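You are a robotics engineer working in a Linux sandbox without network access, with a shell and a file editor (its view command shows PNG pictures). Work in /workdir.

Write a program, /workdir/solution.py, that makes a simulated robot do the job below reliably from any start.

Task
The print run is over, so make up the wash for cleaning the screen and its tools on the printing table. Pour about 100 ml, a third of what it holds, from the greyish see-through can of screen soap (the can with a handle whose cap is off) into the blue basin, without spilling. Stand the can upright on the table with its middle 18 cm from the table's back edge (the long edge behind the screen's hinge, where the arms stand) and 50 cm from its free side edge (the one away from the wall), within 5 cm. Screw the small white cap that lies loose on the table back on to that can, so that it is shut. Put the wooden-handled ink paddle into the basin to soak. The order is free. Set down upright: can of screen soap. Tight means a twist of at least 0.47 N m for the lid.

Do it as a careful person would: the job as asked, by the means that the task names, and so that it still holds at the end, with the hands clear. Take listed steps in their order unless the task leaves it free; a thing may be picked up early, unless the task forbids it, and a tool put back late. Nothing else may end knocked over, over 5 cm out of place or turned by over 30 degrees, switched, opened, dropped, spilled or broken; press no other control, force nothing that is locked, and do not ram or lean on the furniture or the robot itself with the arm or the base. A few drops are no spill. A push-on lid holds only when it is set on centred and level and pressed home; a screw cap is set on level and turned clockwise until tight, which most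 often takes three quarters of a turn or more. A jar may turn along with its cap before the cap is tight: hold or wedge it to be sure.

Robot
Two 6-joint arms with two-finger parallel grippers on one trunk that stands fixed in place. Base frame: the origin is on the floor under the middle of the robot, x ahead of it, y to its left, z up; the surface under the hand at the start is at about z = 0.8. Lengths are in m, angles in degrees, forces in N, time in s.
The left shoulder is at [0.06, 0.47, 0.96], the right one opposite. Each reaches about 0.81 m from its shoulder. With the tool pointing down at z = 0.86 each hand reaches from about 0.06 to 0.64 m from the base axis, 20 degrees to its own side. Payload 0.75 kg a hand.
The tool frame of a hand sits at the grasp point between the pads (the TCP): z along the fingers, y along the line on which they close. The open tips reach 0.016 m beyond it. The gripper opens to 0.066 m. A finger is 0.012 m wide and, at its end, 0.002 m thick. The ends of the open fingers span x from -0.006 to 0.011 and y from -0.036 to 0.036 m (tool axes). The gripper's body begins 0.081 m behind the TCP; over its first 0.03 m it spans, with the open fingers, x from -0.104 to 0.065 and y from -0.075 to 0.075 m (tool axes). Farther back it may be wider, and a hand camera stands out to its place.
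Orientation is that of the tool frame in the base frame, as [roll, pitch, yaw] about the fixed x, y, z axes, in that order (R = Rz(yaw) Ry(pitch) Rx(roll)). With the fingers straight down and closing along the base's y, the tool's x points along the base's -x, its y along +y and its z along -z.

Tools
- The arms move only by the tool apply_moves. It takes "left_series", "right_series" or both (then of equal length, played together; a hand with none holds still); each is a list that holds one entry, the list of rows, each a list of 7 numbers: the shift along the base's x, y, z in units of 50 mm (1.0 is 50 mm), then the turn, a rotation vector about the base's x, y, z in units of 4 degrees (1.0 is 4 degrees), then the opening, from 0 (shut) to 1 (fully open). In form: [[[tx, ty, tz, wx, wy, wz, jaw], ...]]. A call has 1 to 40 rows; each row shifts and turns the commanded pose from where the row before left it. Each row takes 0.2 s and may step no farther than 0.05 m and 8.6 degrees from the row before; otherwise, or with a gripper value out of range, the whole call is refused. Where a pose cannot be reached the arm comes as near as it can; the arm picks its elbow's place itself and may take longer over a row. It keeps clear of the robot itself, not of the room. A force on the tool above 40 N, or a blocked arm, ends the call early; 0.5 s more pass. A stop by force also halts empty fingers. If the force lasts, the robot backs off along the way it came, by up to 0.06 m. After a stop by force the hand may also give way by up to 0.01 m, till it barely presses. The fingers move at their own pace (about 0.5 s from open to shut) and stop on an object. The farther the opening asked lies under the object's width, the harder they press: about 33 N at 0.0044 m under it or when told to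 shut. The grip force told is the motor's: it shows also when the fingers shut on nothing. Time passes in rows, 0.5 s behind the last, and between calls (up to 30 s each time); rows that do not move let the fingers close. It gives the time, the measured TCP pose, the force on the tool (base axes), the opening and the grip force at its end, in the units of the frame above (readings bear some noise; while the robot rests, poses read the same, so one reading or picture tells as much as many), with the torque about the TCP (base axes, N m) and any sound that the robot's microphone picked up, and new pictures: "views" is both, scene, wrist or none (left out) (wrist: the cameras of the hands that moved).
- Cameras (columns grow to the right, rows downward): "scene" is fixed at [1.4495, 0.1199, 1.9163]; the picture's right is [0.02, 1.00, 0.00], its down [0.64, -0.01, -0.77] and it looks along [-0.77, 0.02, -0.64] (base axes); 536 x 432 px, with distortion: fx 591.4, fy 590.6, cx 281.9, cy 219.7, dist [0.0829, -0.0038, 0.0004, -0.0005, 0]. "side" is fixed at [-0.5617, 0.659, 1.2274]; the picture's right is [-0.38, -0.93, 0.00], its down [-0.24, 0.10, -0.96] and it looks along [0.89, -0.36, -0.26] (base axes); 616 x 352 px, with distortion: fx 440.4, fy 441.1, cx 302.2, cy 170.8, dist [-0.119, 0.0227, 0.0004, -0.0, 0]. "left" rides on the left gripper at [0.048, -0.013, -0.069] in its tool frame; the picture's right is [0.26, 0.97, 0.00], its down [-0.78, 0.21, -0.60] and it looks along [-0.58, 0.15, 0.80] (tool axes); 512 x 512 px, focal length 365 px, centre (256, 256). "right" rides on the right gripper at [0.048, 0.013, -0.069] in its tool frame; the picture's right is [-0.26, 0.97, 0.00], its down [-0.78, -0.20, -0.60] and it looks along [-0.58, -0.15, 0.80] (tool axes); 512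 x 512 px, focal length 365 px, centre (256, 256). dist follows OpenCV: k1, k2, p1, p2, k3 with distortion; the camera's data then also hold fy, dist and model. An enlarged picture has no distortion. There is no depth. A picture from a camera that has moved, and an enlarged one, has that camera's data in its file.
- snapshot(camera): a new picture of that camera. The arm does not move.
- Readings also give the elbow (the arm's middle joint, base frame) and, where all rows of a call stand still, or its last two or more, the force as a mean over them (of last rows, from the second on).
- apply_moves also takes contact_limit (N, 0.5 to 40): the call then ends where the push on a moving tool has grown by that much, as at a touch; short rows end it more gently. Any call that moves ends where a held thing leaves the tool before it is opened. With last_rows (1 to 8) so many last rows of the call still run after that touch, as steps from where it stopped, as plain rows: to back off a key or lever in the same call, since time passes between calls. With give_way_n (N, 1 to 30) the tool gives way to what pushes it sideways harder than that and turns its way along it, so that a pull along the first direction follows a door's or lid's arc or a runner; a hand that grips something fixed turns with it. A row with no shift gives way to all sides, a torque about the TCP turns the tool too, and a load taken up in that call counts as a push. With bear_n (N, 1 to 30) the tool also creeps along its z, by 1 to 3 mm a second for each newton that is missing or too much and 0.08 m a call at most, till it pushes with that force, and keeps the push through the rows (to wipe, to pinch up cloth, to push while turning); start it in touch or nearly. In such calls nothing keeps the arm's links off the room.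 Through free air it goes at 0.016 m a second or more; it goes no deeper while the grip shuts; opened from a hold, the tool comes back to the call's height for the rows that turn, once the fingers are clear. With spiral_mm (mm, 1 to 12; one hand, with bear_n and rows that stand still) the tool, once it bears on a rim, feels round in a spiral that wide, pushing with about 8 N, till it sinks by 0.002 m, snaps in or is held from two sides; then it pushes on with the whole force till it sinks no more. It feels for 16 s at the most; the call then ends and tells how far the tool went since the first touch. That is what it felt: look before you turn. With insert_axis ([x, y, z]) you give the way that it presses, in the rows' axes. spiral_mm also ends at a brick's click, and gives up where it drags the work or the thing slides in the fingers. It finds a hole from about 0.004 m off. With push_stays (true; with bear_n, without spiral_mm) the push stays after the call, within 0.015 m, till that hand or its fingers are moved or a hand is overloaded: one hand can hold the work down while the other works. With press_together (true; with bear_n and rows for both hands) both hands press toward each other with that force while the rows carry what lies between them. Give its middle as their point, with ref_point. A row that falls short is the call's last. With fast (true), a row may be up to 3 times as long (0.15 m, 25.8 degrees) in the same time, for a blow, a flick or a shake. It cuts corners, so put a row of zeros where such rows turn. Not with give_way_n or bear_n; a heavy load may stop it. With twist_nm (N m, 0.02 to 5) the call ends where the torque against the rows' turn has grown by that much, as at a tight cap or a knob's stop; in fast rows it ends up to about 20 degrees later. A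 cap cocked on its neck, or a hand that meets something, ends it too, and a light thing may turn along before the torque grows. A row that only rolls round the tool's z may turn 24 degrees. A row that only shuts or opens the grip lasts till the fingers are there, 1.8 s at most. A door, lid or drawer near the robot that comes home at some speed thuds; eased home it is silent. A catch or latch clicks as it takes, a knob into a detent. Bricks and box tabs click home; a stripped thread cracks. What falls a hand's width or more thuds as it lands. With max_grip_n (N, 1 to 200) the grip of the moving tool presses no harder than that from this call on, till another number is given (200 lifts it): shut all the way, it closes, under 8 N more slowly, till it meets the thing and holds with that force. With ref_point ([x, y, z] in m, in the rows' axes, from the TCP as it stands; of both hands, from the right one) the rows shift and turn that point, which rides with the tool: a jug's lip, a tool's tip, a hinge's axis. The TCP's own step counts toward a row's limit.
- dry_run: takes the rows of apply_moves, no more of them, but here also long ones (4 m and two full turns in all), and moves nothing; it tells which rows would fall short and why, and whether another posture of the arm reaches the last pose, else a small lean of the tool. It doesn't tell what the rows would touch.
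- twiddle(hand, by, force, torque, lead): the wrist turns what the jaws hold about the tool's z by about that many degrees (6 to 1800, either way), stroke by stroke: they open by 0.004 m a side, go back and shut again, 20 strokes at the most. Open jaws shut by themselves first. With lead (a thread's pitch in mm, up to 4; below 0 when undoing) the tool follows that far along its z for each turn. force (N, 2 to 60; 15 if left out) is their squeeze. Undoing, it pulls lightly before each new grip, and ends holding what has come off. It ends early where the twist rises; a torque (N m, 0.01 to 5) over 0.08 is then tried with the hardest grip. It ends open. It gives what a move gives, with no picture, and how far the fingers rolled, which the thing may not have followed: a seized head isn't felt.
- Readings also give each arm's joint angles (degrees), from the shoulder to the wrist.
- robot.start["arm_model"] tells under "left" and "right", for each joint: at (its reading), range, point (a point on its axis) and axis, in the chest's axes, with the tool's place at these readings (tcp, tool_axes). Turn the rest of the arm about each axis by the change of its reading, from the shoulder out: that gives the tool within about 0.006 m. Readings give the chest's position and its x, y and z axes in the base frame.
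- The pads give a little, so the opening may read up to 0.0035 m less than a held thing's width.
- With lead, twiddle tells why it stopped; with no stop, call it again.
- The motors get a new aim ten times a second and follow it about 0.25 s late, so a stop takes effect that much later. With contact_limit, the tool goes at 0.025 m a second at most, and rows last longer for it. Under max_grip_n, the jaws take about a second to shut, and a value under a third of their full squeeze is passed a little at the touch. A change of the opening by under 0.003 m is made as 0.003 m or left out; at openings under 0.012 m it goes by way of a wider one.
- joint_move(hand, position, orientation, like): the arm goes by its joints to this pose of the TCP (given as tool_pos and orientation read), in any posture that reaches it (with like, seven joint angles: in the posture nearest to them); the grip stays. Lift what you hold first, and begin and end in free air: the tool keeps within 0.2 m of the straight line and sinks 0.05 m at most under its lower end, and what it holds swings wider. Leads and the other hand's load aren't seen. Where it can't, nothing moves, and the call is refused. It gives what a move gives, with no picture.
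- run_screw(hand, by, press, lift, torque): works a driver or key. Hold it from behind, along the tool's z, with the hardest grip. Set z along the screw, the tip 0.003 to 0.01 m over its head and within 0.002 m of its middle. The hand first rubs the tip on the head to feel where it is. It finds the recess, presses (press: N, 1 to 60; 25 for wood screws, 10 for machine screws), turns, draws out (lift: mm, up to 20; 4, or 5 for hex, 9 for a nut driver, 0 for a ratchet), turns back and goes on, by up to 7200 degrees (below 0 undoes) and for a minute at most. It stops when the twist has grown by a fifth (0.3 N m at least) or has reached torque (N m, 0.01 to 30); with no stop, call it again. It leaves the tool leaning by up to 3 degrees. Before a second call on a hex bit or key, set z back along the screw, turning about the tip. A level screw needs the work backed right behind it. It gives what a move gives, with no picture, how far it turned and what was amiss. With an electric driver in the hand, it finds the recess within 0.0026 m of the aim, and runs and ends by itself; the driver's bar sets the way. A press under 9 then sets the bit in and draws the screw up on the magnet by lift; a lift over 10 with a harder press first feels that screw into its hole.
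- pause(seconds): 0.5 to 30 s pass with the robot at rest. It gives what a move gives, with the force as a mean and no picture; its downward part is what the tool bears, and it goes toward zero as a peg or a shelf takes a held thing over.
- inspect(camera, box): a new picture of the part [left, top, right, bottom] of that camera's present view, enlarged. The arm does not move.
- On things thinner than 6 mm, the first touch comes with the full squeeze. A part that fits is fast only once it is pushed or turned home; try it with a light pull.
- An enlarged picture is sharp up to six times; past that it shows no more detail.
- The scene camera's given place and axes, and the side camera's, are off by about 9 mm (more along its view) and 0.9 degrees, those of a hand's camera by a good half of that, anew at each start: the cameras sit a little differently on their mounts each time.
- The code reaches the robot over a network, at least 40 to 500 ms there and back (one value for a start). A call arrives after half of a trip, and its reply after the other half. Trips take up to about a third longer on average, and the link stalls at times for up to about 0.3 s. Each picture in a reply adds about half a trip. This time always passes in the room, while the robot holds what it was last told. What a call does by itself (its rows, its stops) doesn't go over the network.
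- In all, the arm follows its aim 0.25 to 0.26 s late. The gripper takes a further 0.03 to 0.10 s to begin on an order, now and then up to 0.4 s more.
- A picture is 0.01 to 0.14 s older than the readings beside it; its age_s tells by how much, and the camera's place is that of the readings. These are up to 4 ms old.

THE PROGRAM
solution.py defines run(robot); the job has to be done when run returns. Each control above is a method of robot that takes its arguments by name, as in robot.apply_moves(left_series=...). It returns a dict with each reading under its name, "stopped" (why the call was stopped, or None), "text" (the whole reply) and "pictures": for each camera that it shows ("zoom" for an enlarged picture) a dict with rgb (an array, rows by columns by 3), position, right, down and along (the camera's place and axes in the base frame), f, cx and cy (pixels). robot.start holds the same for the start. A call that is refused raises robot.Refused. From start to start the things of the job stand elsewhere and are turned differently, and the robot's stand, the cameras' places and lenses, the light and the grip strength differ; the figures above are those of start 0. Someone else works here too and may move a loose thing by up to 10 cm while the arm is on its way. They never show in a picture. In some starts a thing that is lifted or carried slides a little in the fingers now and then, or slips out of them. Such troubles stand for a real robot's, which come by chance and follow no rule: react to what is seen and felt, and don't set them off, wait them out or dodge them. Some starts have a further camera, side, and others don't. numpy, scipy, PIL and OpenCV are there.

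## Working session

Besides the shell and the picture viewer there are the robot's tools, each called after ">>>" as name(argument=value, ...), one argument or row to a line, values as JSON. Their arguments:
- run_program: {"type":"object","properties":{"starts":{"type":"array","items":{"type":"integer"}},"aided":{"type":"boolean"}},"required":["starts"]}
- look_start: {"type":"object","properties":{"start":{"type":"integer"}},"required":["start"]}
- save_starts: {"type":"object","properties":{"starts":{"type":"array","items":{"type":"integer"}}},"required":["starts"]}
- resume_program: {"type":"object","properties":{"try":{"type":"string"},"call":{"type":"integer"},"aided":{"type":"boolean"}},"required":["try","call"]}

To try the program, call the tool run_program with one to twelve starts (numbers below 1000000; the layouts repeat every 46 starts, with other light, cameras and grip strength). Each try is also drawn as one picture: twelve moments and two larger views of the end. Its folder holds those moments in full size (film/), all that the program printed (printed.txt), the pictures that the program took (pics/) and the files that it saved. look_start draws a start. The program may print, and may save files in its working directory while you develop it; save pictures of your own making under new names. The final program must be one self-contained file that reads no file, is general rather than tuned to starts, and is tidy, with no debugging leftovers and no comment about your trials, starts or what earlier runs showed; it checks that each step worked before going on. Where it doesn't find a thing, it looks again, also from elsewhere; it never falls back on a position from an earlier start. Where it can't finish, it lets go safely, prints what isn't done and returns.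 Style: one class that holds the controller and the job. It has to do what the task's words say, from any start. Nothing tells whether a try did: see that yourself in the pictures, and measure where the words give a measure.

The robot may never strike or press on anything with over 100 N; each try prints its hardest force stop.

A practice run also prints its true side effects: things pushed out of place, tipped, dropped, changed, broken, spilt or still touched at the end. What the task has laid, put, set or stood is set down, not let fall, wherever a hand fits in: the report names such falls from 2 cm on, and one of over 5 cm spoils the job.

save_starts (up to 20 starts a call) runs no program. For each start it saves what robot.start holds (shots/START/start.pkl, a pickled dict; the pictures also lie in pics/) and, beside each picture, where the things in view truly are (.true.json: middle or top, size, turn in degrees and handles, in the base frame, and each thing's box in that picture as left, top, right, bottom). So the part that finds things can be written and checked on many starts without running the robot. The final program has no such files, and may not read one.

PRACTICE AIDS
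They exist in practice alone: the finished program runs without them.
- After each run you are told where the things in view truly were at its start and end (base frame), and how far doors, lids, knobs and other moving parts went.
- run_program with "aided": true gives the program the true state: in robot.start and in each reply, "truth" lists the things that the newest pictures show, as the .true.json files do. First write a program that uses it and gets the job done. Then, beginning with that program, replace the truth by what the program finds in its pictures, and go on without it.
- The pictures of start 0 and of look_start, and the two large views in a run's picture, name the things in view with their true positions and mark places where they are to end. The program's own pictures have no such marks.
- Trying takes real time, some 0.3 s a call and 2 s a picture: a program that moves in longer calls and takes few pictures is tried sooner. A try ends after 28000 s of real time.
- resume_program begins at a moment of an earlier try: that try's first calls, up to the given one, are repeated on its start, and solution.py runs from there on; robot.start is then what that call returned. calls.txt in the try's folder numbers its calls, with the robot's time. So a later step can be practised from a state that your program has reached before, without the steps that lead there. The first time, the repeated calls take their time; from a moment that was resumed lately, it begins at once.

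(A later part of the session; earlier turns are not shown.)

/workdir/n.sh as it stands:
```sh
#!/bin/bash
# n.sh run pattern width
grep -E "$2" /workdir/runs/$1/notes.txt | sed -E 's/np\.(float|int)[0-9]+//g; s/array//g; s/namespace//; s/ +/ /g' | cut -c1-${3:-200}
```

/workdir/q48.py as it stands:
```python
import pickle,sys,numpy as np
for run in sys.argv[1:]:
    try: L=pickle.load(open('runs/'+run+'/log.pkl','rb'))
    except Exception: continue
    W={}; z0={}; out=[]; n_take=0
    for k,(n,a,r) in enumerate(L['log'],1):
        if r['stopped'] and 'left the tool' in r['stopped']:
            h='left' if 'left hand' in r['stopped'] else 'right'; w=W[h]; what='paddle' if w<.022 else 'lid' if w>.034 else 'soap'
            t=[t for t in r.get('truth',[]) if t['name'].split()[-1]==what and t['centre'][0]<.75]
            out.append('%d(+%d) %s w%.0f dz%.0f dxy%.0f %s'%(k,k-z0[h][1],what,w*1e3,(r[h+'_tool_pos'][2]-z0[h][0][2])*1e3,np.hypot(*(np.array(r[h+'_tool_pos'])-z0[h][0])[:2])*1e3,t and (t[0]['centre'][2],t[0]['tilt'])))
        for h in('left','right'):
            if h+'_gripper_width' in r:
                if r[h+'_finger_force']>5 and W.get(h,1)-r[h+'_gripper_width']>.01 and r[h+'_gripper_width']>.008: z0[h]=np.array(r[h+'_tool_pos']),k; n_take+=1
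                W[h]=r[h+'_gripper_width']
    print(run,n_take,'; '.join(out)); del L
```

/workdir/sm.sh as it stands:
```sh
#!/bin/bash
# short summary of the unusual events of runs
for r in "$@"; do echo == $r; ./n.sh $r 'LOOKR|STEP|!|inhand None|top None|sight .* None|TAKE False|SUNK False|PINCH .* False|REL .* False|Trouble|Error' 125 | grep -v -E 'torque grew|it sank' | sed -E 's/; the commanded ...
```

>>> run_program(
  starts=[1022,1023,1024,1025,1026,1027,1028,1029,1030,1031,1032,1033],
)

```text
start 1022: the program ran to its end; ended at 466 s after 286 calls; force stops 0; side effects: none; picture: runs/033_start1022/film.png
truly, at the start (base frame, m): can of screen soap middle [0.443, 0.037, 0.881], turned 15.0 degrees; blue basin middle [0.419, 0.441, 0.856], turned 84.0 degrees; back strip of the printing table top [0.395, 0.18, 0.8], turned 90.0 degrees; ink paddle middle [0.293, 0.117, 0.806], turned 95.0 degrees; strip of yellow tape middle [0.714, 0.377, 0.846], turned 76.0 degrees
truly, at the end (base frame, m): can of screen soap middle [0.465, 0.092, 0.881], turned 62.0 degrees; blue basin middle [0.417, 0.436, 0.856], turned 85.0 degrees; ink paddle middle [0.418, 0.434, 0.811], turned 57.0 degrees
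96 ml 4 []

start 1023: the program ran to its end; ended at 532 s after 271 calls; force stops 0; side effects: none; picture: runs/033_start1023/film.png
truly, at the start (base frame, m): can of screen soap middle [0.509, -0.048, 0.881], turned -90.0 degrees; blue basin middle [0.423, 0.42, 0.856], turned 84.0 degrees; back strip of the printing table top [0.395, 0.18, 0.8], turned 90.0 degrees; ink paddle middle [0.318, 0.071, 0.806], turned 106.0 degrees; lid middle [0.42, -0.06, 0.808], turned 90.0 degrees
truly, at the end (base frame, m): can of screen soap middle [0.462, 0.096, 0.881], turned 65.0 degrees; blue basin middle [0.423, 0.421, 0.856], turned 84.0 degrees; back strip of the printing table top [0.395, 0.18, 0.8], turned 90.0 degrees; ink paddle middle [0.422, 0.421, 0.812], turned -91.0 degrees; lid middle [0.455, 0.083, 0.959], turned 56.0 degrees
99 ml 4 []

start 1024: the program ran to its end; ended at 669 s after 328 calls; force stops 0; side effects: none; picture: runs/033_start1024/film.png
truly, at the start (base frame, m): can of screen soap middle [0.52, -0.174, 0.881], turned 5.0 degrees; blue basin middle [0.428, 0.325, 0.856], turned -174.0 degrees; back strip of the printing table top [0.395, 0.08, 0.8], turned 90.0 degrees; ink paddle middle [0.33, -0.05, 0.806], turned 90.0 degrees; lid middle [0.42, -0.16, 0.808], turned 90.0 degrees
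truly, at the end (base frame, m): can of screen soap middle [0.452, -0.003, 0.881], turned 85.0 degrees; blue basin middle [0.426, 0.321, 0.856], turned -174.0 degrees; back strip of the printing table top [0.395, 0.08, 0.8], turned 90.0 degrees; ink paddle middle [0.43, 0.32, 0.812], turned 76.0 degrees; roll of grey tape middle [0.572, -0.4, 0.812], turned 90.0 degrees
103 ml 4 []

start 1025: the program ran to its end; ended at 750 s after 457 calls; force stops 0; side effects: none; picture: runs/033_start1025/film.png
truly, at the start (base frame, m): can of screen soap middle [0.509, 0.064, 0.881], turned -49.0 degrees; blue basin middle [0.406, 0.383, 0.856], turned 19.0 degrees; back strip of the printing table top [0.395, 0.18, 0.8], turned 90.0 degrees; ink paddle middle [0.309, 0.041, 0.806], turned 107.0 degrees; lid middle [0.42, -0.06, 0.808], turned 90.0 degrees
truly, at the end (base frame, m): can of screen soap middle [0.456, 0.096, 0.881], turned 79.0 degrees; blue basin middle [0.406, 0.382, 0.856], turned 19.0 degrees; back strip of the printing table top [0.395, 0.18, 0.8], turned 90.0 degrees; ink paddle middle [0.405, 0.383, 0.811], turned 94.0 degrees; lid middle [0.454, 0.081, 0.959], turned 166.0 degrees
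101 ml 4 []

start 1026: the program ran to its end; ended at 614 s after 308 calls; force stops 0; side effects: none; picture: runs/033_start1026/film.png
truly, at the start (base frame, m): can of screen soap middle [0.532, -0.022, 0.881], turned -62.0 degrees; blue basin middle [0.401, 0.482, 0.856], turned -175.0 degrees; back strip of the printing table top [0.395, 0.18, 0.8], turned 90.0 degrees; ink paddle middle [0.324, -0.062, 0.806], turned -86.0 degrees; lid middle [0.42, -0.06, 0.808], turned 90.0 degrees
truly, at the end (base frame, m): can of screen soap middle [0.469, 0.097, 0.881], turned 73.0 degrees; blue basin middle [0.401, 0.482, 0.856], turned -175.0 degrees; back strip of the printing table top [0.395, 0.18, 0.8], turned 90.0 degrees; ink paddle middle [0.402, 0.483, 0.811], turned 0.0 degrees
98 ml 4 []

start 1027: the program ran to its end; ended at 624 s after 309 calls; force stops 0; side effects: none; picture: runs/033_start1027/film.png
truly, at the start (base frame, m): can of screen soap middle [0.52, 0.06, 0.881], turned -139.0 degrees; blue basin middle [0.416, 0.387, 0.856], turned 75.0 degrees; back strip of the printing table top [0.395, 0.18, 0.8], turned 90.0 degrees; ink paddle middle [0.33, 0.05, 0.806], turned 90.0 degrees
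truly, at the end (base frame, m): can of screen soap middle [0.459, 0.093, 0.881], turned 89.0 degrees; blue basin middle [0.416, 0.387, 0.856], turned 75.0 degrees; back strip of the printing table top [0.395, 0.18, 0.8], turned 90.0 degrees; ink paddle middle [0.416, 0.386, 0.81], turned -3.0 degrees; lid middle [0.458, 0.078, 0.959], turned 155.0 degrees
95 ml 4 []

start 1028: the program ran to its end; ended at 431 s after 258 calls; force stops 0; side effects: none; picture: runs/033_start1028/film.png
truly, at the start (base frame, m): can of screen soap middle [0.524, 0.017, 0.881], turned -135.0 degrees; blue basin middle [0.411, 0.343, 0.856], turned 84.0 degrees; back strip of the printing table top [0.395, 0.13, 0.8], turned 90.0 degrees; ink paddle middle [0.311, 0.033, 0.806], turned -82.0 degrees; lid middle [0.42, -0.11, 0.808], turned 90.0 degrees
truly, at the end (base frame, m): can of screen soap middle [0.457, 0.044, 0.881], turned 91.0 degrees; blue basin middle [0.411, 0.343, 0.856], turned 84.0 degrees; back strip of the printing table top [0.395, 0.13, 0.8], turned 90.0 degrees; ink paddle middle [0.411, 0.344, 0.812], turned 0.0 degrees; roll of grey tape middle [0.572, -0.35, 0.812], turned 90.0 degrees
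100 ml 4 []

start 1029: the program ran to its end; ended at 594 s after 341 calls; force stops 0; side effects: none; picture: runs/033_start1029/film.png
truly, at the start (base frame, m): can of screen soap middle [0.508, -0.089, 0.881], turned -88.0 degrees; blue basin middle [0.415, 0.309, 0.856], turned -172.0 degrees; back strip of the printing table top [0.395, 0.13, 0.8], turned 90.0 degrees; ink paddle middle [0.344, -0.001, 0.806], turned 84.0 degrees; lid middle [0.42, -0.11, 0.808], turned 90.0 degrees
truly, at the end (base frame, m): can of screen soap middle [0.455, 0.043, 0.881], turned 89.0 degrees; blue basin middle [0.415, 0.309, 0.856], turned -172.0 degrees; back strip of the printing table top [0.395, 0.13, 0.8], turned 90.0 degrees; ink paddle middle [0.416, 0.31, 0.812], turned 180.0 degrees; roll of grey tape middle [0.572, -0.35, 0.812], turned 90.0 degrees
104 ml 4 []

start 1030: the program ran to its end; ended at 510 s after 289 calls; force stops 0; side effects: none; picture: runs/033_start1030/film.png
truly, at the start (base frame, m): can of screen soap middle [0.499, 0.154, 0.881], turned 56.0 degrees; blue basin middle [0.41, 0.465, 0.856], turned 6.0 degrees; back strip of the printing table top [0.395, 0.23, 0.8], turned 90.0 degrees; ink paddle middle [0.33, 0.1, 0.806], turned 90.0 degrees
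truly, at the end (base frame, m): can of screen soap middle [0.466, 0.122, 0.881], turned 66.0 degrees; blue basin middle [0.414, 0.464, 0.856], turned 6.0 degrees; back strip of the printing table top [0.395, 0.23, 0.8], turned 90.0 degrees; ink paddle middle [0.415, 0.467, 0.812], turned 2.0 degrees; lid middle [0.46, 0.108, 0.959], turned 147.0 degrees
101 ml 4 []

start 1031: the program ran to its end; ended at 525 s after 310 calls; force stops 0; side effects: none; picture: runs/033_start1031/film.png
truly, at the start (base frame, m): can of screen soap middle [0.464, 0.052, 0.881], turned 87.0 degrees; blue basin middle [0.398, 0.379, 0.856], turned 101.0 degrees; back strip of the printing table top [0.395, 0.18, 0.8], turned 90.0 degrees; ink paddle middle [0.3, 0.043, 0.806], turned 94.0 degrees
truly, at the end (base frame, m): can of screen soap middle [0.456, 0.091, 0.881], turned 76.0 degrees; blue basin middle [0.398, 0.379, 0.856], turned 101.0 degrees; back strip of the printing table top [0.395, 0.18, 0.8], turned 90.0 degrees; ink paddle middle [0.392, 0.382, 0.81], turned 64.0 degrees; lid middle [0.453, 0.077, 0.959], turned 42.0 degrees
105 ml 4 []

start 1032: the program ran to its end; ended at 582 s after 336 calls; force stops 0; side effects: none; picture: runs/033_start1032/film.png
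truly, at the start (base frame, m): can of screen soap middle [0.511, 0.04, 0.881], turned 89.0 degrees; blue basin middle [0.405, 0.456, 0.856], turned 75.0 degrees; back strip of the printing table top [0.395, 0.18, 0.8], turned 90.0 degrees; ink paddle middle [0.317, 0.032, 0.806], turned -117.0 degrees; lid middle [0.42, -0.06, 0.808], turned 90.0 degrees
truly, at the end (base frame, m): can of screen soap middle [0.449, 0.097, 0.881], turned 87.0 degrees; blue basin middle [0.407, 0.451, 0.856], turned 76.0 degrees; back strip of the printing table top [0.395, 0.18, 0.8], turned 90.0 degrees; ink paddle middle [0.402, 0.448, 0.812], turned -73.0 degrees; lid middle [0.449, 0.082, 0.959], turned 160.0 degrees
97 ml 4 []

start 1033: the program ran to its end; ended at 771 s after 456 calls; force stops 0; side effects: none; picture: runs/033_start1033/film.png
truly, at the start (base frame, m): can of screen soap middle [0.518, -0.051, 0.881], turned 172.0 degrees; blue basin middle [0.421, 0.428, 0.856], turned 85.0 degrees; back strip of the printing table top [0.395, 0.13, 0.8], turned 90.0 degrees; ink paddle middle [0.346, -0.016, 0.806], turned 96.0 degrees; lid middle [0.42, -0.11, 0.808], turned 90.0 degrees
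truly, at the end (base frame, m): can of screen soap middle [0.448, 0.043, 0.881], turned 90.0 degrees; blue basin middle [0.423, 0.429, 0.856], turned 85.0 degrees; back strip of the printing table top [0.395, 0.13, 0.8], turned 90.0 degrees; ink paddle middle [0.423, 0.429, 0.811], turned -106.0 degrees; roll of grey tape middle [0.572, -0.35, 0.812], turned 90.0 degrees
102 ml 4 []
```

```bash
cd /workdir && ./sm.sh $(cd runs; ls -d 033_*) && python3 q48.py $(cd runs; ls -d 033_*) && for r in runs/033_*; do echo $r $(grep -h 'twist' $r/notes.txt | grep -v '!' | sed 's/.*twist//'); done; df -h /workdir | tail -1
```

```text
== 033_start1022
0 STEP survey;22 STEP pour;115 STEP soak_paddle;143 STEP cap_can;265 STEP stand_can;
== 033_start1023
0 STEP survey;21 STEP pour;86 STEP soak_paddle;111 STEP cap_can;243 None ["right hand out of reach: row 1 (row 1: the arm can't take th;250 STEP stand_can;
== 033_start1024
0 STEP survey;21 STEP pour;112 STEP soak_paddle;163 STEP cap_can;304 STEP stand_can;
== 033_start1025
0 STEP survey;22 STEP pour;61 stopped in row 9 (left hand): the held thing left the tool;131 STEP soak_paddle;138 PINCH paddle False left p [0.3098 0.0278 1.0321];138 LOOKROUND;172 stopped in row 5 (left hand): the held thing left the tool;176 LOOKROUND;271 STEP cap_can;396 STEP stand_can;409 stopped in row 5 (right hand): the held thing left the tool;412 LOOKROUND;
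== 033_start1026
0 STEP survey;21 STEP pour;88 STEP soak_paddle;105 PINCH paddle False left p [ 0.3247 -0.0393 0.9691];105 LOOKROUND;149 STEP cap_can;287 STEP stand_can;
== 033_start1027
0 STEP survey;22 STEP pour;107 STEP soak_paddle;136 STEP cap_can;284 STEP stand_can;
== 033_start1028
0 STEP survey;22 STEP pour;86 STEP soak_paddle;111 STEP cap_can;231 STEP stand_can;
== 033_start1029
0 STEP survey;21 STEP pour;109 STEP soak_paddle;163 STEP cap_can;316 STEP stand_can;
== 033_start1030
0 STEP survey;22 STEP pour;105 STEP soak_paddle;151 STEP cap_can;268 STEP stand_can;
== 033_start1031
0 STEP survey;22 STEP pour;133 STEP soak_paddle;163 STEP cap_can;286 STEP stand_can;
== 033_start1032
0 STEP survey;22 STEP pour;132 STEP soak_paddle;162 STEP cap_can;302 None ["right hand out of reach: row 1 (row 1: the arm can't take th;309 STEP stand_can;
== 033_start1033
0 STEP survey;21 STEP pour;172 STEP soak_paddle;227 STEP cap_can;260 stopped in row 5 (left hand): the held thing left the tool;263 LOOKROUND;292 stopped in row 5 (left hand): the held thing left the tool;295 LOOKROUND;429 STEP stand_can;
033_start1022 10 
033_start1023 10 
033_start1024 12 
033_start1025 15 61(+2) soap w29 dz98 dxy5 []; 172(+1) soap w29 dz29 dxy3 []; 409(+1) soap w34 dz45 dxy1 []
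033_start1026 12 
033_start1027 11 
033_start1028 9 
033_start1029 12 
033_start1030 11 
033_start1031 11 
033_start1032 12 
033_start1033 15 260(+1) soap w30 dz28 dxy1 []; 292(+1) soap w31 dz24 dxy2 []
runs/033_start1022 0.9219
runs/033_start1023 0.8602
runs/033_start1024 0.8494
runs/033_start1025 0.915
runs/033_start1026 0.839
runs/033_start1027 0.8039
runs/033_start1028 0.9979
runs/033_start1029 0.9821
runs/033_start1030 0.9087
runs/033_start1031 0.8602
runs/033_start1032 0.8702
runs/033_start1033 1.0093
/dev/vda        252G   12G   70G  15% /
```

View /workdir/runs/033_start1033/film.png

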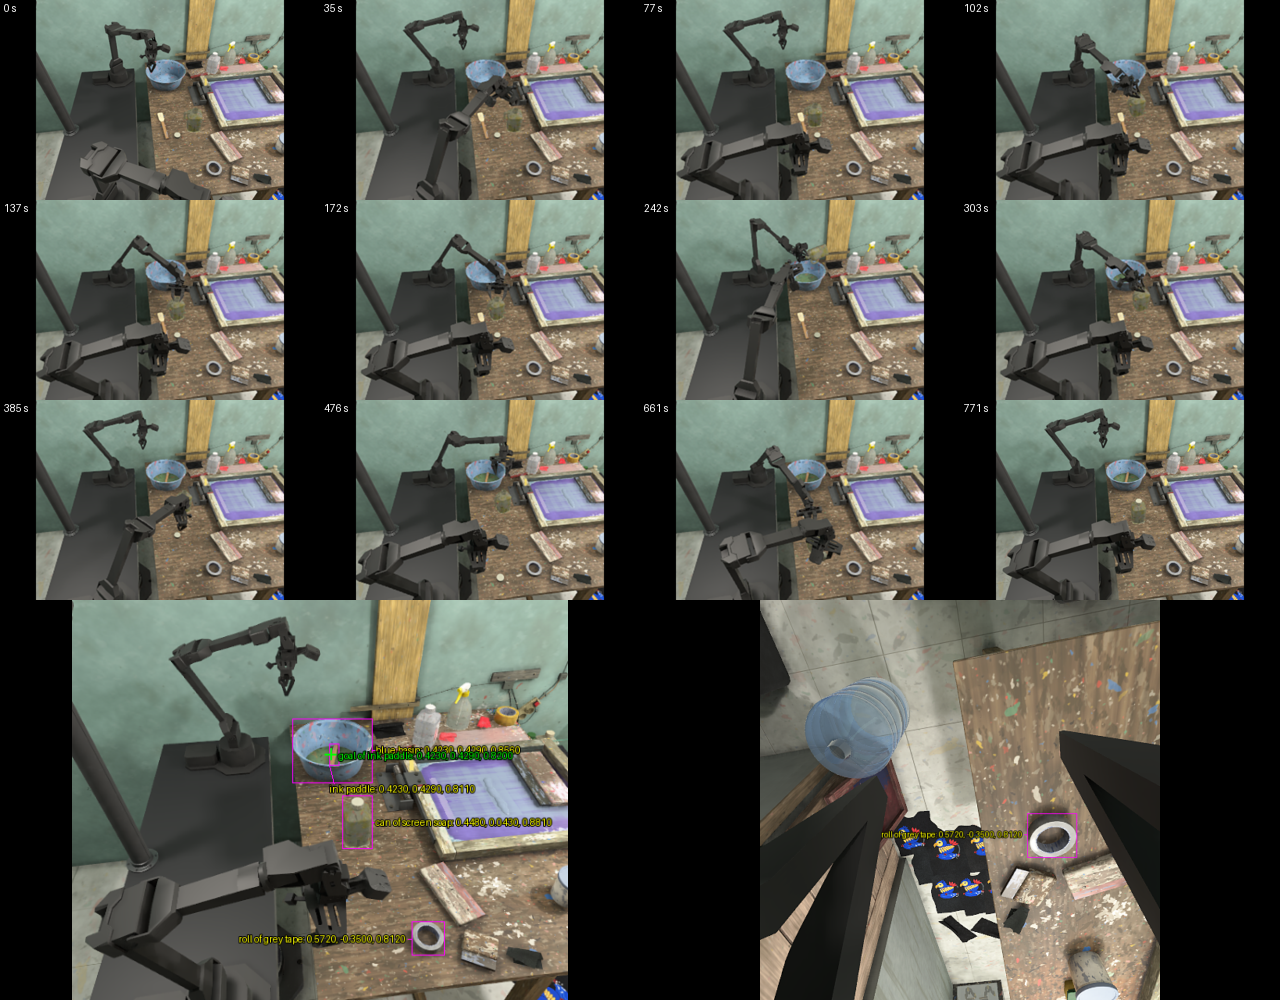

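>>> run_program(
  starts=[1034,1035,1036,1037,1038,1039,1040,1041,1042,1043,1044,1045],
)

```text
start 1034: the program ran to its end; ended at 564 s after 308 calls; force stops 0; side effects: none; picture: runs/034_start1034/film.png
truly, at the start (base frame, m): can of screen soap middle [0.504, 0.111, 0.881], turned -86.0 degrees; blue basin middle [0.419, 0.418, 0.856], turned -91.0 degrees; back strip of the printing table top [0.395, 0.13, 0.8], turned 90.0 degrees; ink paddle middle [0.319, 0.005, 0.806], turned -66.0 degrees; strip of yellow tape middle [0.714, 0.327, 0.846], turned 76.0 degrees
truly, at the end (base frame, m): can of screen soap middle [0.461, 0.049, 0.881], turned 84.0 degrees; blue basin middle [0.422, 0.422, 0.856], turned -91.0 degrees; ink paddle middle [0.423, 0.422, 0.81], turned 62.0 degrees; roll of grey tape middle [0.572, -0.35, 0.812], turned 90.0 degrees
100 ml 4 []

start 1035: the program ran to its end; ended at 755 s after 426 calls; force stops 0; side effects: none; picture: runs/034_start1035/film.png
truly, at the start (base frame, m): can of screen soap middle [0.496, 0.118, 0.881], turned 173.0 degrees; blue basin middle [0.414, 0.369, 0.856], turned -85.0 degrees; back strip of the printing table top [0.395, 0.18, 0.8], turned 90.0 degrees; ink paddle middle [0.325, 0.066, 0.806], turned -72.0 degrees; lid middle [0.42, -0.06, 0.808], turned 90.0 degrees; strip of yellow tape middle [0.714, 0.377, 0.846], turned 76.0 degrees
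truly, at the end (base frame, m): can of screen soap middle [0.451, 0.093, 0.881], turned 98.0 degrees; blue basin middle [0.414, 0.369, 0.856], turned -85.0 degrees; back strip of the printing table top [0.395, 0.18, 0.8], turned 90.0 degrees; ink paddle middle [0.414, 0.366, 0.812], turned -1.0 degrees
98 ml 4 []

start 1036: the program ran to its end; ended at 831 s after 418 calls; force stops 0; side effects: none; picture: runs/034_start1036/film.png
truly, at the start (base frame, m): can of screen soap middle [0.51, 0.005, 0.881], turned 90.0 degrees; blue basin middle [0.41, 0.275, 0.856], turned 90.0 degrees; back strip of the printing table top [0.395, 0.13, 0.8], turned 90.0 degrees; ink paddle middle [0.33, -0.033, 0.806], turned 70.0 degrees; lid middle [0.42, -0.11, 0.808], turned 90.0 degrees
truly, at the end (base frame, m): can of screen soap middle [0.44, 0.042, 0.881], turned 140.0 degrees; blue basin middle [0.411, 0.277, 0.856], turned 90.0 degrees; back strip of the printing table top [0.395, 0.13, 0.8], turned 90.0 degrees; ink paddle middle [0.411, 0.277, 0.812], turned -135.0 degrees; roll of grey tape middle [0.572, -0.35, 0.812], turned 90.0 degrees
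104 ml 4 []

start 1037: the program ran to its end; ended at 704 s after 390 calls; force stops 0; side effects: none; picture: runs/034_start1037/film.png
truly, at the start (base frame, m): can of screen soap middle [0.549, 0.103, 0.881], turned 47.0 degrees; blue basin middle [0.467, 0.371, 0.856], turned 0.0 degrees; back strip of the printing table top [0.445, 0.23, 0.8], turned 90.0 degrees; ink paddle middle [0.38, 0.1, 0.806], turned 90.0 degrees; lid middle [0.47, -0.01, 0.808], turned 90.0 degrees
truly, at the end (base frame, m): can of screen soap middle [0.511, 0.144, 0.881], turned 56.0 degrees; blue basin middle [0.469, 0.37, 0.856], turned 0.0 degrees; back strip of the printing table top [0.445, 0.23, 0.8], turned 90.0 degrees; ink paddle middle [0.469, 0.369, 0.81], turned -3.0 degrees; lid middle [0.503, 0.132, 0.959], turned 118.0 degrees
98 ml 4 []

start 1038: the program ran to its end; ended at 589 s after 326 calls; force stops 0; side effects: none; picture: runs/034_start1038/film.png
truly, at the start (base frame, m): can of screen soap middle [0.48, 0.044, 0.881], turned -29.0 degrees; blue basin middle [0.398, 0.462, 0.856], turned -172.0 degrees; back strip of the printing table top [0.395, 0.18, 0.8], turned 90.0 degrees; ink paddle middle [0.348, -0.059, 0.806], turned -89.0 degrees; lid middle [0.42, -0.06, 0.808], turned 90.0 degrees
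truly, at the end (base frame, m): can of screen soap middle [0.455, 0.093, 0.881], turned 84.0 degrees; blue basin middle [0.394, 0.453, 0.856], turned -172.0 degrees; back strip of the printing table top [0.395, 0.18, 0.8], turned 90.0 degrees; ink paddle middle [0.394, 0.453, 0.81], turned -119.0 degrees; lid middle [0.454, 0.079, 0.959], turned 174.0 degrees
101 ml 4 []

start 1039: the program ran to its end; ended at 760 s after 378 calls; force stops 0; side effects: none; picture: runs/034_start1039/film.png
truly, at the start (base frame, m): can of screen soap middle [0.429, -0.005, 0.881], turned 103.0 degrees; blue basin middle [0.396, 0.361, 0.856], turned 93.0 degrees; back strip of the printing table top [0.395, 0.13, 0.8], turned 90.0 degrees; ink paddle middle [0.327, -0.089, 0.806], turned -89.0 degrees; lid middle [0.42, -0.11, 0.808], turned 90.0 degrees
truly, at the end (base frame, m): can of screen soap middle [0.457, 0.045, 0.881], turned 88.0 degrees; blue basin middle [0.4, 0.366, 0.856], turned 94.0 degrees; back strip of the printing table top [0.395, 0.13, 0.8], turned 90.0 degrees; ink paddle middle [0.401, 0.366, 0.81], turned 44.0 degrees; roll of grey tape middle [0.572, -0.35, 0.812], turned 90.0 degrees
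97 ml 4 []

start 1040: the program ran to its end; ended at 737 s after 358 calls; force stops 0; side effects: none; picture: runs/034_start1040/film.png
truly, at the start (base frame, m): can of screen soap middle [0.532, 0.117, 0.881], turned 51.0 degrees; blue basin middle [0.458, 0.376, 0.856], turned 89.0 degrees; back strip of the printing table top [0.445, 0.18, 0.8], turned 90.0 degrees; ink paddle middle [0.334, 0.036, 0.806], turned 91.0 degrees; lid middle [0.47, -0.06, 0.808], turned 90.0 degrees
truly, at the end (base frame, m): can of screen soap middle [0.517, 0.072, 0.881], turned 80.0 degrees; blue basin middle [0.459, 0.371, 0.856], turned 89.0 degrees; back strip of the printing table top [0.445, 0.18, 0.8], turned 90.0 degrees; ink paddle middle [0.457, 0.37, 0.811], turned 105.0 degrees
100 ml 4 []

start 1041: the program ran to its end; ended at 640 s after 365 calls; force stops 0; side effects: none; picture: runs/034_start1041/film.png
truly, at the start (base frame, m): can of screen soap middle [0.503, 0.083, 0.881], turned -169.0 degrees; blue basin middle [0.43, 0.359, 0.856], turned 94.0 degrees; back strip of the printing table top [0.395, 0.13, 0.8], turned 90.0 degrees; ink paddle middle [0.298, -0.066, 0.806], turned 91.0 degrees; lid middle [0.42, -0.11, 0.808], turned 90.0 degrees
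truly, at the end (base frame, m): can of screen soap middle [0.455, 0.045, 0.881], turned 91.0 degrees; blue basin middle [0.431, 0.36, 0.856], turned 94.0 degrees; back strip of the printing table top [0.395, 0.13, 0.8], turned 90.0 degrees; ink paddle middle [0.431, 0.36, 0.811], turned -134.0 degrees; roll of grey tape middle [0.572, -0.35, 0.812], turned 90.0 degrees
109 ml 4 []

start 1042: the program ran to its end; ended at 557 s after 326 calls; force stops 0; side effects: none; picture: runs/034_start1042/film.png
truly, at the start (base frame, m): can of screen soap middle [0.519, 0.079, 0.881], turned -36.0 degrees; blue basin middle [0.43, 0.36, 0.856], turned 90.0 degrees; back strip of the printing table top [0.395, 0.18, 0.8], turned 90.0 degrees; ink paddle middle [0.295, 0.05, 0.806], turned -95.0 degrees
truly, at the end (base frame, m): can of screen soap middle [0.461, 0.096, 0.881], turned 66.0 degrees; blue basin middle [0.43, 0.36, 0.856], turned 90.0 degrees; back strip of the printing table top [0.395, 0.18, 0.8], turned 90.0 degrees; ink paddle middle [0.43, 0.36, 0.811], turned 2.0 degrees; lid middle [0.455, 0.083, 0.959], turned 53.0 degrees
107 ml 4 []

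start 1043: the program ran to its end; ended at 656 s after 290 calls; force stops 0; side effects: none; picture: runs/034_start1043/film.png
truly, at the start (base frame, m): can of screen soap middle [0.51, 0.1, 0.881], turned 174.0 degrees; blue basin middle [0.422, 0.415, 0.856], turned -170.0 degrees; back strip of the printing table top [0.395, 0.18, 0.8], turned 90.0 degrees; ink paddle middle [0.296, 0.006, 0.806], turned -96.0 degrees
truly, at the end (base frame, m): can of screen soap middle [0.457, 0.093, 0.881], turned 83.0 degrees; blue basin middle [0.422, 0.415, 0.856], turned -170.0 degrees; back strip of the printing table top [0.395, 0.18, 0.8], turned 90.0 degrees; ink paddle middle [0.422, 0.413, 0.811], turned -1.0 degrees; lid middle [0.455, 0.079, 0.959], turned 157.0 degrees
101 ml 4 []

start 1044: the program ran to its end; ended at 786 s after 393 calls; force stops 0; side effects: none; picture: runs/034_start1044/film.png
truly, at the start (base frame, m): can of screen soap middle [0.516, 0.076, 0.881], turned -44.0 degrees; blue basin middle [0.488, 0.43, 0.856], turned 180.0 degrees; back strip of the printing table top [0.445, 0.18, 0.8], turned 90.0 degrees; ink paddle middle [0.376, -0.041, 0.806], turned 99.0 degrees
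truly, at the end (base frame, m): can of screen soap middle [0.502, 0.075, 0.881], turned 94.0 degrees; blue basin middle [0.491, 0.432, 0.856], turned 180.0 degrees; back strip of the printing table top [0.445, 0.18, 0.8], turned 90.0 degrees; ink paddle middle [0.492, 0.432, 0.812], turned -138.0 degrees
101 ml 4 []

start 1045: the program ran to its end; ended at 644 s after 370 calls; force stops 0; side effects: none; picture: runs/034_start1045/film.png
truly, at the start (base frame, m): can of screen soap middle [0.436, -0.012, 0.881], turned 84.0 degrees; blue basin middle [0.385, 0.334, 0.856], turned 177.0 degrees; back strip of the printing table top [0.395, 0.13, 0.8], turned 90.0 degrees; ink paddle middle [0.312, -0.063, 0.806], turned -83.0 degrees; lid middle [0.42, -0.11, 0.808], turned 90.0 degrees
truly, at the end (base frame, m): can of screen soap middle [0.459, 0.045, 0.881], turned 86.0 degrees; blue basin middle [0.387, 0.339, 0.856], turned 177.0 degrees; back strip of the printing table top [0.395, 0.13, 0.8], turned 90.0 degrees; ink paddle middle [0.385, 0.34, 0.811], turned 60.0 degrees; roll of grey tape middle [0.572, -0.35, 0.812], turned 90.0 degrees
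107 ml 4 []
```

```bash
cd /workdir && ./sm.sh $(cd runs; ls -d 034_*) && python3 q48.py $(cd runs; ls -d 034_*) && for r in runs/034_*; do echo $r $(grep -h 'twist' $r/notes.txt | grep -v '!' | sed 's/.*twist//'); done
```

```text
== 034_start1034
0 STEP survey;22 STEP pour;113 STEP soak_paddle;162 STEP cap_can;284 STEP stand_can;
== 034_start1035
0 STEP survey;22 STEP pour;135 STEP soak_paddle;168 PINCH paddle False left p [0.3156 0.0851 0.984 ];168 LOOKROUND;258 STEP cap_can;404 STEP stand_can;
== 034_start1036
0 STEP survey;21 STEP pour;150 STEP soak_paddle;163 stopped in row 5 (right hand): the held thing left the tool;166 LOOKROUND;237 STEP cap_can;356 STEP stand_can;370 stopped in row 8 (right hand): the held thing left the tool;373 LOOKROUND;
== 034_start1037
0 STEP survey;22 STEP pour;131 STEP soak_paddle;156 STEP cap_can;214 stopped in row 4 (left hand): the held thing left the tool;217 LOOKROUND;342 STEP stand_can;
== 034_start1038
0 STEP survey;22 STEP pour;89 STEP soak_paddle;145 STEP cap_can;266 STEP stand_can;279 stopped in row 5 (right hand): the held thing left the tool;282 LOOKROUND;
== 034_start1039
0 STEP survey;21 STEP pour;154 STEP soak_paddle;230 STEP cap_can;357 STEP stand_can;
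== 034_start1040
0 STEP survey;22 STEP pour;131 STEP soak_paddle;143 PINCH paddle False left p [0.3349 0.0058 0.9892];143 LOOKROUND;197 STEP cap_can;334 STEP stand_can;
== 034_start1041
0 STEP survey;22 STEP pour;179 STEP soak_paddle;222 STEP cap_can;344 STEP stand_can;
== 034_start1042
0 STEP survey;22 STEP pour;114 STEP soak_paddle;142 STEP cap_can;299 STEP stand_can;
== 034_start1043
0 STEP survey;22 STEP pour;103 STEP soak_paddle;149 STEP cap_can;269 STEP stand_can;
== 034_start1044
0 STEP survey;22 STEP pour;88 STEP soak_paddle;105 stopped in row 1 (left hand): the held thing left the tool;109 LOOKROUND;177 STEP cap_can;296 STEP stand_can;306 stopped in row 5 (right hand): the held thing left the tool;309 LOOKROUND;344 stopped in row 8 (right hand): the held thing left the tool;347 LOOKROUND;351 None ['left hand out of reach: row 1 (row 1: joint 5 at its end (1 ;352 None ['left hand out of reach: row 1 (row 1: joint 5 at its end (1 ;
== 034_start1045
0 STEP survey;21 STEP pour;129 STEP soak_paddle;166 stopped in row 6 (left hand): the held thing left the tool;169 SUNK False;169 LOOKROUND;216 STEP cap_can;346 STEP stand_can;
034_start1034 11 
034_start1035 15 
034_start1036 15 163(+1) soap w30 dz28 dxy1 []; 370(+2) lid w34 dz61 dxy82 []
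034_start1037 14 214(+4) soap w29 dz62 dxy57 []
034_start1038 11 279(+1) soap w34 dz48 dxy1 []
034_start1039 14 
034_start1040 11 
034_start1041 13 
034_start1042 11 
034_start1043 11 
034_start1044 13 105(+2) paddle w15 dz31 dxy1 []; 306(+1) soap w34 dz35 dxy2 []; 344(+2) soap w34 dz54 dxy86 []
034_start1045 13 166(+1) paddle w19 dz54 dxy2 []
runs/034_start1034 0.8725
runs/034_start1035 0.7485
runs/034_start1036 0.849
runs/034_start1037 0.9713
runs/034_start1038 0.9186
runs/034_start1039 0.8134
runs/034_start1040 0.8845
runs/034_start1041 0.8904
runs/034_start1042 0.8596
runs/034_start1043 0.9146
runs/034_start1044 0.8074
runs/034_start1045 0.8164
```

```bash
cd /workdir && cat src/a_const.py
```

```text
def best_of(score, start, reach, step, rounds=3):
    """A grid search that closes in on the best parameters; gives them and their score."""
    best, reach, step = (np.array(values, float) for values in (start, reach, step))
    for _ in range(rounds):
        offsets = [size * np.arange(-count, count + 1) for size, count in zip(step, np.round(reach / step))]
        trials = best + np.column_stack(combinations(*offsets))
        scores = np.concatenate([score(part) for part in np.array_split(trials, len(trials) // 2000 + 1)])
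        best, reach, step = trials[scores.argmax()], np.minimum(reach, step), step / 2
    return best, scores.max()


def by_turn(costs):
    """From costs by place and heading of a hand: costs by place, turn of the can, and heading before that turn."""
    return np.stack([np.roll(costs, -k, 1) for k in range(costs.shape[1])], 1)


def mosaic(cams, channel, points):
    """The mean of a channel of several pictures at a level raster, and where any of them shows it."""
    total, weight = np.zeros((2, *points.shape[:2]), np.float32)
    for cam in cams:
        values, seen = rectify(cam, getattr(cam, channel), points)
        share = seen * ((cam.p[2] - points[..., 2]) / np.linalg.norm(points - cam.p, axis=2)) ** 4
        total += share * values
        weight += share
    return total / (weight + 1e-6), weight > 0.01


def match_flat(view, points, pattern, size, angles=(0,), near=None):
    """Place, turn and likeness of the best fit of a flat pattern to the seen part of a level raster."""
    seen = view[1].astype(np.float32)
    image, step = view[0] * seen, points[1, 0, 0] - points[0, 0, 0]
    steps = step * np.arange(-round(size / step), round(size / step) + 1)
    local = np.dstack([*np.meshgrid(steps, steps, indexing="ij"), np.zeros((len(steps),) * 2)])
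    best = None
    for angle in angles:
        along, across, _ = np.moveaxis(local @ spin(angle), 2, 0)
        values, used = pattern(along, across)
        kernels = [(values**power * used / used.sum()).astype(np.float32) for power in range(3)]
        share, a, aa, b, bb, ab = (
            cv2.filter2D(source, -1, kernels[power], borderType=cv2.BORDER_CONSTANT)
            for source, power in ((seen, 0), (seen, 1), (seen, 2), (image, 0), (image**2, 0), (image, 1)))
        spread_a = np.maximum(aa * share - a**2, 0) + 1e-4
        spread_b = np.maximum(bb * share - b**2, 0) + 0.01 * share**2 + 1e-4
        likeness = (ab * share - a * b) / np.sqrt(spread_a * spread_b) * np.interp(share, [0.15, 0.4, 1], [0, 0.9, 1])
        if near is not None:
            likeness -= np.maximum(span(points, near) - 0.01, 0)
        if best is None or likeness.max() > best[2]:
            best = at_height(points.reshape(-1, 3)[likeness.argmax()], 0), angle, likeness.max()
    return best


def disc(radius, inner, outer):
    """A bright disc, of which a ring counts."""
    return lambda u, v: (1.0 * (np.hypot(u, v) < radius), (np.hypot(u, v) >= inner) & (np.hypot(u, v) < outer))


def paddle_pattern(along, across):
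    """The paddle's brightness: a light handle and a lighter blade."""
    half = np.interp(along, [0.031, 0.052], [0.010, 0.018])
    inside = (np.abs(along) < PADDLE_HALF) & (np.abs(across) < half)
    used = (np.abs(along) < PADDLE_HALF + 0.012) & (np.abs(across) < half + 0.012)
    return inside * np.where(along > 0.031, 1.0, 0.55), used


def olive(cam, green):
    """How like the can's colour each pixel is, from -1 to 1, given how green it has to be."""
    return np.clip(np.minimum((cam.green - green) / 0.035, cam.dull_yellow), -1, 1) * cam.clear


def contrast(cam, bright, dark, scale):
    """How much brighter a picture is at points than at their partners, from -1 to 1 (points on the last axis)."""
    a, b = project(cam, bright), project(cam, dark)
    seen = sample(cam.clear, a, 0) * sample(cam.clear, b, 0)
    return (seen * np.tanh((sample(cam.shade, a) - sample(cam.shade, b)) / scale)).mean(-1)


def find_circle(cam, rings, guess, reach, depth, axes=np.eye(3)):
    """The middle of a round top, sought round a guess across its plane and along the line of sight; None if unseen.

    An edge that lies under the top may be hidden, so it counts only where it shows.
    """
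    spokes = heading(np.arange(0, 360, 7.5)) @ axes.T
    ways = np.array([axes[:, 0], axes[:, 1], (guess - cam.p) / np.linalg.norm(guess - cam.p)])

    def score(x):
        total = 0
        for weight, below, bright, dark, scale in rings:
            middles = (guess + x @ ways - below * axes[:, 2])[:, None]
            edge = contrast(cam, middles + bright * spokes, middles + dark * spokes, scale)
            total += weight * (np.maximum(edge, 0) if below else edge)
        return total

    x, best = best_of(score, np.zeros(3), [reach, reach, depth], [0.0008, 0.0008, max(0.002, depth / 5)])
    return guess + x @ ways if best > 0.38 else None


def find_held_cap(cam, guess):
    """The middle of the pinched cap's top in tool axes, from its outline against the background; None if unseen."""
    angles = np.r_[-50:51:5, 70:291:5]
    spokes, drop = heading(angles), np.outer(angles < 60, CAP_HEIGHT * UP)

    def score(tops):
        inside, outside = (project(cam, tops[:, None] + drop + radius * spokes) for radius in (0.0182, 0.0192))
        steps = [(sample(image, inside) - sample(image, outside)) / scale
                 for image, scale in ((cam.shade, 0.3), (cam.green, 0.1))]
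        return np.tanh(np.hypot(*steps)).mean(1)

    top, best = best_of(score, guess * [1, 0, 1], [0.007, 0.002, 0.008], [0.0007, 0.0007, 0.001])
    return top if best > 0.6 else None
```

>>> run_program(
  starts=[1046,20011,31337,47002,58123,69540,104729,220461,350987,481516,623452,777001],
)

```text
start 1046: the program ran to its end; ended at 492 s after 265 calls; force stops 0; side effects: none; picture: runs/035_start1046/film.png
truly, at the start (base frame, m): can of screen soap middle [0.5, 0.049, 0.881], turned -54.0 degrees; blue basin middle [0.395, 0.403, 0.856], turned 86.0 degrees; back strip of the printing table top [0.395, 0.18, 0.8], turned 90.0 degrees; ink paddle middle [0.31, 0.072, 0.806], turned -95.0 degrees; strip of yellow tape middle [0.714, 0.377, 0.846], turned 76.0 degrees
truly, at the end (base frame, m): can of screen soap middle [0.456, 0.093, 0.881], turned 70.0 degrees; blue basin middle [0.397, 0.403, 0.856], turned 86.0 degrees; back strip of the printing table top [0.395, 0.18, 0.8], turned 90.0 degrees; ink paddle middle [0.397, 0.397, 0.812], turned 1.0 degrees; lid middle [0.451, 0.079, 0.959], turned 55.0 degrees
96 ml 4 []

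start 20011: the program ran to its end; ended at 573 s after 322 calls; force stops 0; side effects: none; picture: runs/035_start20011/film.png
truly, at the start (base frame, m): can of screen soap middle [0.483, 0.027, 0.881], turned -169.0 degrees; blue basin middle [0.43, 0.393, 0.856], turned -177.0 degrees; back strip of the printing table top [0.395, 0.13, 0.8], turned 90.0 degrees; ink paddle middle [0.32, -0.005, 0.806], turned -97.0 degrees
truly, at the end (base frame, m): can of screen soap middle [0.439, 0.038, 0.881], turned 130.0 degrees; blue basin middle [0.43, 0.393, 0.856], turned -177.0 degrees; back strip of the printing table top [0.395, 0.13, 0.8], turned 90.0 degrees; ink paddle middle [0.43, 0.392, 0.811], turned -1.0 degrees; roll of grey tape middle [0.572, -0.35, 0.812], turned 90.0 degrees
96 ml 4 []

start 31337: the program ran to its end; ended at 543 s after 315 calls; force stops 0; side effects: none; picture: runs/035_start31337/film.png
truly, at the start (base frame, m): can of screen soap middle [0.509, -0.048, 0.881], turned -90.0 degrees; blue basin middle [0.423, 0.42, 0.856], turned 84.0 degrees; back strip of the printing table top [0.395, 0.18, 0.8], turned 90.0 degrees; ink paddle middle [0.318, 0.071, 0.806], turned 106.0 degrees; lid middle [0.42, -0.06, 0.808], turned 90.0 degrees
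truly, at the end (base frame, m): can of screen soap middle [0.458, 0.095, 0.881], turned 74.0 degrees; blue basin middle [0.423, 0.42, 0.856], turned 84.0 degrees; back strip of the printing table top [0.395, 0.18, 0.8], turned 90.0 degrees; ink paddle middle [0.419, 0.42, 0.811], turned -92.0 degrees; lid middle [0.454, 0.081, 0.959], turned 176.0 degrees
100 ml 4 []

start 47002: the program ran to its end; ended at 944 s after 470 calls; force stops 0; side effects: none; picture: runs/035_start47002/film.png
truly, at the start (base frame, m): can of screen soap middle [0.529, -0.02, 0.881], turned 87.0 degrees; blue basin middle [0.437, 0.334, 0.856], turned 90.0 degrees; back strip of the printing table top [0.395, 0.18, 0.8], turned 90.0 degrees; ink paddle middle [0.346, -0.039, 0.806], turned 97.0 degrees; lid middle [0.42, -0.06, 0.808], turned 90.0 degrees
truly, at the end (base frame, m): can of screen soap middle [0.458, 0.09, 0.881], turned 67.0 degrees; blue basin middle [0.437, 0.334, 0.856], turned 90.0 degrees; back strip of the printing table top [0.395, 0.18, 0.8], turned 90.0 degrees; ink paddle middle [0.434, 0.334, 0.81], turned 102.0 degrees; lid middle [0.452, 0.077, 0.959], turned 39.0 degrees
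100 ml 4 []

start 58123: the program ran to its end; ended at 607 s after 361 calls; force stops 0; side effects: none; picture: runs/035_start58123/film.png
truly, at the start (base frame, m): can of screen soap middle [0.549, 0.103, 0.881], turned 47.0 degrees; blue basin middle [0.467, 0.371, 0.856], turned 0.0 degrees; back strip of the printing table top [0.445, 0.23, 0.8], turned 90.0 degrees; ink paddle middle [0.38, 0.1, 0.806], turned 90.0 degrees; lid middle [0.47, -0.01, 0.808], turned 90.0 degrees
truly, at the end (base frame, m): can of screen soap middle [0.498, 0.156, 0.881], turned 52.0 degrees; blue basin middle [0.473, 0.37, 0.856], turned 0.0 degrees; back strip of the printing table top [0.445, 0.23, 0.8], turned 90.0 degrees; ink paddle middle [0.473, 0.37, 0.81], turned 0.0 degrees; lid middle [0.489, 0.144, 0.959], turned 103.0 degrees
101 ml 4 []

start 69540: the program ran to its end; ended at 602 s after 346 calls; force stops 0; side effects: none; picture: runs/035_start69540/film.png
truly, at the start (base frame, m): can of screen soap middle [0.5, 0.049, 0.881], turned -54.0 degrees; blue basin middle [0.395, 0.403, 0.856], turned 86.0 degrees; back strip of the printing table top [0.395, 0.18, 0.8], turned 90.0 degrees; ink paddle middle [0.31, 0.072, 0.806], turned -95.0 degrees
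truly, at the end (base frame, m): can of screen soap middle [0.456, 0.101, 0.881], turned 78.0 degrees; blue basin middle [0.399, 0.413, 0.856], turned 86.0 degrees; back strip of the printing table top [0.395, 0.18, 0.8], turned 90.0 degrees; ink paddle middle [0.399, 0.41, 0.812], turned 1.0 degrees; lid middle [0.453, 0.087, 0.959], turned 128.0 degrees
103 ml 4 []

start 104729: the program ran to its end; ended at 568 s after 342 calls; force stops 0; side effects: none; picture: runs/035_start104729/film.png
truly, at the start (base frame, m): can of screen soap middle [0.436, -0.012, 0.881], turned 84.0 degrees; blue basin middle [0.385, 0.334, 0.856], turned 177.0 degrees; back strip of the printing table top [0.395, 0.13, 0.8], turned 90.0 degrees; ink paddle middle [0.312, -0.063, 0.806], turned -83.0 degrees; lid middle [0.42, -0.11, 0.808], turned 90.0 degrees
truly, at the end (base frame, m): can of screen soap middle [0.462, 0.049, 0.881], turned 82.0 degrees; blue basin middle [0.388, 0.335, 0.856], turned 178.0 degrees; back strip of the printing table top [0.395, 0.13, 0.8], turned 90.0 degrees; ink paddle middle [0.388, 0.336, 0.81], turned -1.0 degrees; roll of grey tape middle [0.572, -0.35, 0.812], turned 90.0 degrees
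96 ml 4 []

start 220461: the program ran to its end; ended at 577 s after 307 calls; force stops 0; side effects: none; picture: runs/035_start220461/film.png
truly, at the start (base frame, m): can of screen soap middle [0.503, 0.083, 0.881], turned -169.0 degrees; blue basin middle [0.43, 0.359, 0.856], turned 94.0 degrees; back strip of the printing table top [0.395, 0.13, 0.8], turned 90.0 degrees; ink paddle middle [0.298, -0.066, 0.806], turned 91.0 degrees
truly, at the end (base frame, m): can of screen soap middle [0.45, 0.045, 0.881], turned 95.0 degrees; blue basin middle [0.432, 0.36, 0.856], turned 94.0 degrees; back strip of the printing table top [0.395, 0.13, 0.8], turned 90.0 degrees; ink paddle middle [0.43, 0.361, 0.81], turned -137.0 degrees; roll of grey tape middle [0.572, -0.35, 0.812], turned 90.0 degrees
99 ml 4 []

start 350987: the program ran to its end; ended at 518 s after 292 calls; force stops 0; side effects: none; picture: runs/035_start350987/film.png
truly, at the start (base frame, m): can of screen soap middle [0.485, 0.089, 0.881], turned -91.0 degrees; blue basin middle [0.41, 0.428, 0.856], turned 18.0 degrees; back strip of the printing table top [0.395, 0.18, 0.8], turned 90.0 degrees; ink paddle middle [0.312, -0.014, 0.806], turned 84.0 degrees
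truly, at the end (base frame, m): can of screen soap middle [0.456, 0.077, 0.881], turned 87.0 degrees; blue basin middle [0.41, 0.428, 0.856], turned 18.0 degrees; back strip of the printing table top [0.395, 0.18, 0.8], turned 90.0 degrees; ink paddle middle [0.412, 0.428, 0.812], turned -106.0 degrees
95 ml 4 []

start 481516: the program ran to its end; ended at 653 s after 373 calls; force stops 0; side effects: none; picture: runs/035_start481516/film.png
truly, at the start (base frame, m): can of screen soap middle [0.5, 0.049, 0.881], turned -54.0 degrees; blue basin middle [0.395, 0.403, 0.856], turned 86.0 degrees; back strip of the printing table top [0.395, 0.18, 0.8], turned 90.0 degrees; ink paddle middle [0.31, 0.072, 0.806], turned -95.0 degrees; lid middle [0.42, -0.06, 0.808], turned 90.0 degrees
truly, at the end (base frame, m): can of screen soap middle [0.466, 0.097, 0.881], turned 83.0 degrees; blue basin middle [0.4, 0.402, 0.856], turned 87.0 degrees; back strip of the printing table top [0.395, 0.18, 0.8], turned 90.0 degrees; ink paddle middle [0.4, 0.395, 0.812], turned 1.0 degrees; lid middle [0.46, 0.084, 0.965], turned 162.0 degrees
100 ml 3 ['Not done: screw the cap on, because the cap is on, but does not get tight.']

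start 623452: the program ran to its end; ended at 500 s after 297 calls; force stops 0; side effects: none; picture: runs/035_start623452/film.png
truly, at the start (base frame, m): can of screen soap middle [0.532, -0.022, 0.881], turned -62.0 degrees; blue basin middle [0.401, 0.482, 0.856], turned -175.0 degrees; back strip of the printing table top [0.395, 0.18, 0.8], turned 90.0 degrees; ink paddle middle [0.324, -0.062, 0.806], turned -86.0 degrees; lid middle [0.42, -0.06, 0.808], turned 90.0 degrees
truly, at the end (base frame, m): can of screen soap middle [0.457, 0.093, 0.881], turned 87.0 degrees; blue basin middle [0.401, 0.482, 0.856], turned -175.0 degrees; back strip of the printing table top [0.395, 0.18, 0.8], turned 90.0 degrees; ink paddle middle [0.397, 0.484, 0.812], turned 61.0 degrees
101 ml 4 []

start 777001: the program ran to its end; ended at 535 s after 314 calls; force stops 0; side effects: none; picture: runs/035_start777001/film.png
truly, at the start (base frame, m): can of screen soap middle [0.52, 0.06, 0.881], turned -139.0 degrees; blue basin middle [0.416, 0.387, 0.856], turned 75.0 degrees; back strip of the printing table top [0.395, 0.18, 0.8], turned 90.0 degrees; ink paddle middle [0.33, 0.05, 0.806], turned 90.0 degrees; strip of yellow tape middle [0.714, 0.377, 0.846], turned 76.0 degrees
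truly, at the end (base frame, m): can of screen soap middle [0.455, 0.089, 0.881], turned 96.0 degrees; blue basin middle [0.417, 0.387, 0.856], turned 75.0 degrees; back strip of the printing table top [0.395, 0.18, 0.8], turned 90.0 degrees; ink paddle middle [0.417, 0.386, 0.81], turned -3.0 degrees; lid middle [0.456, 0.075, 0.959], turned 174.0 degrees
96 ml 4 []
```

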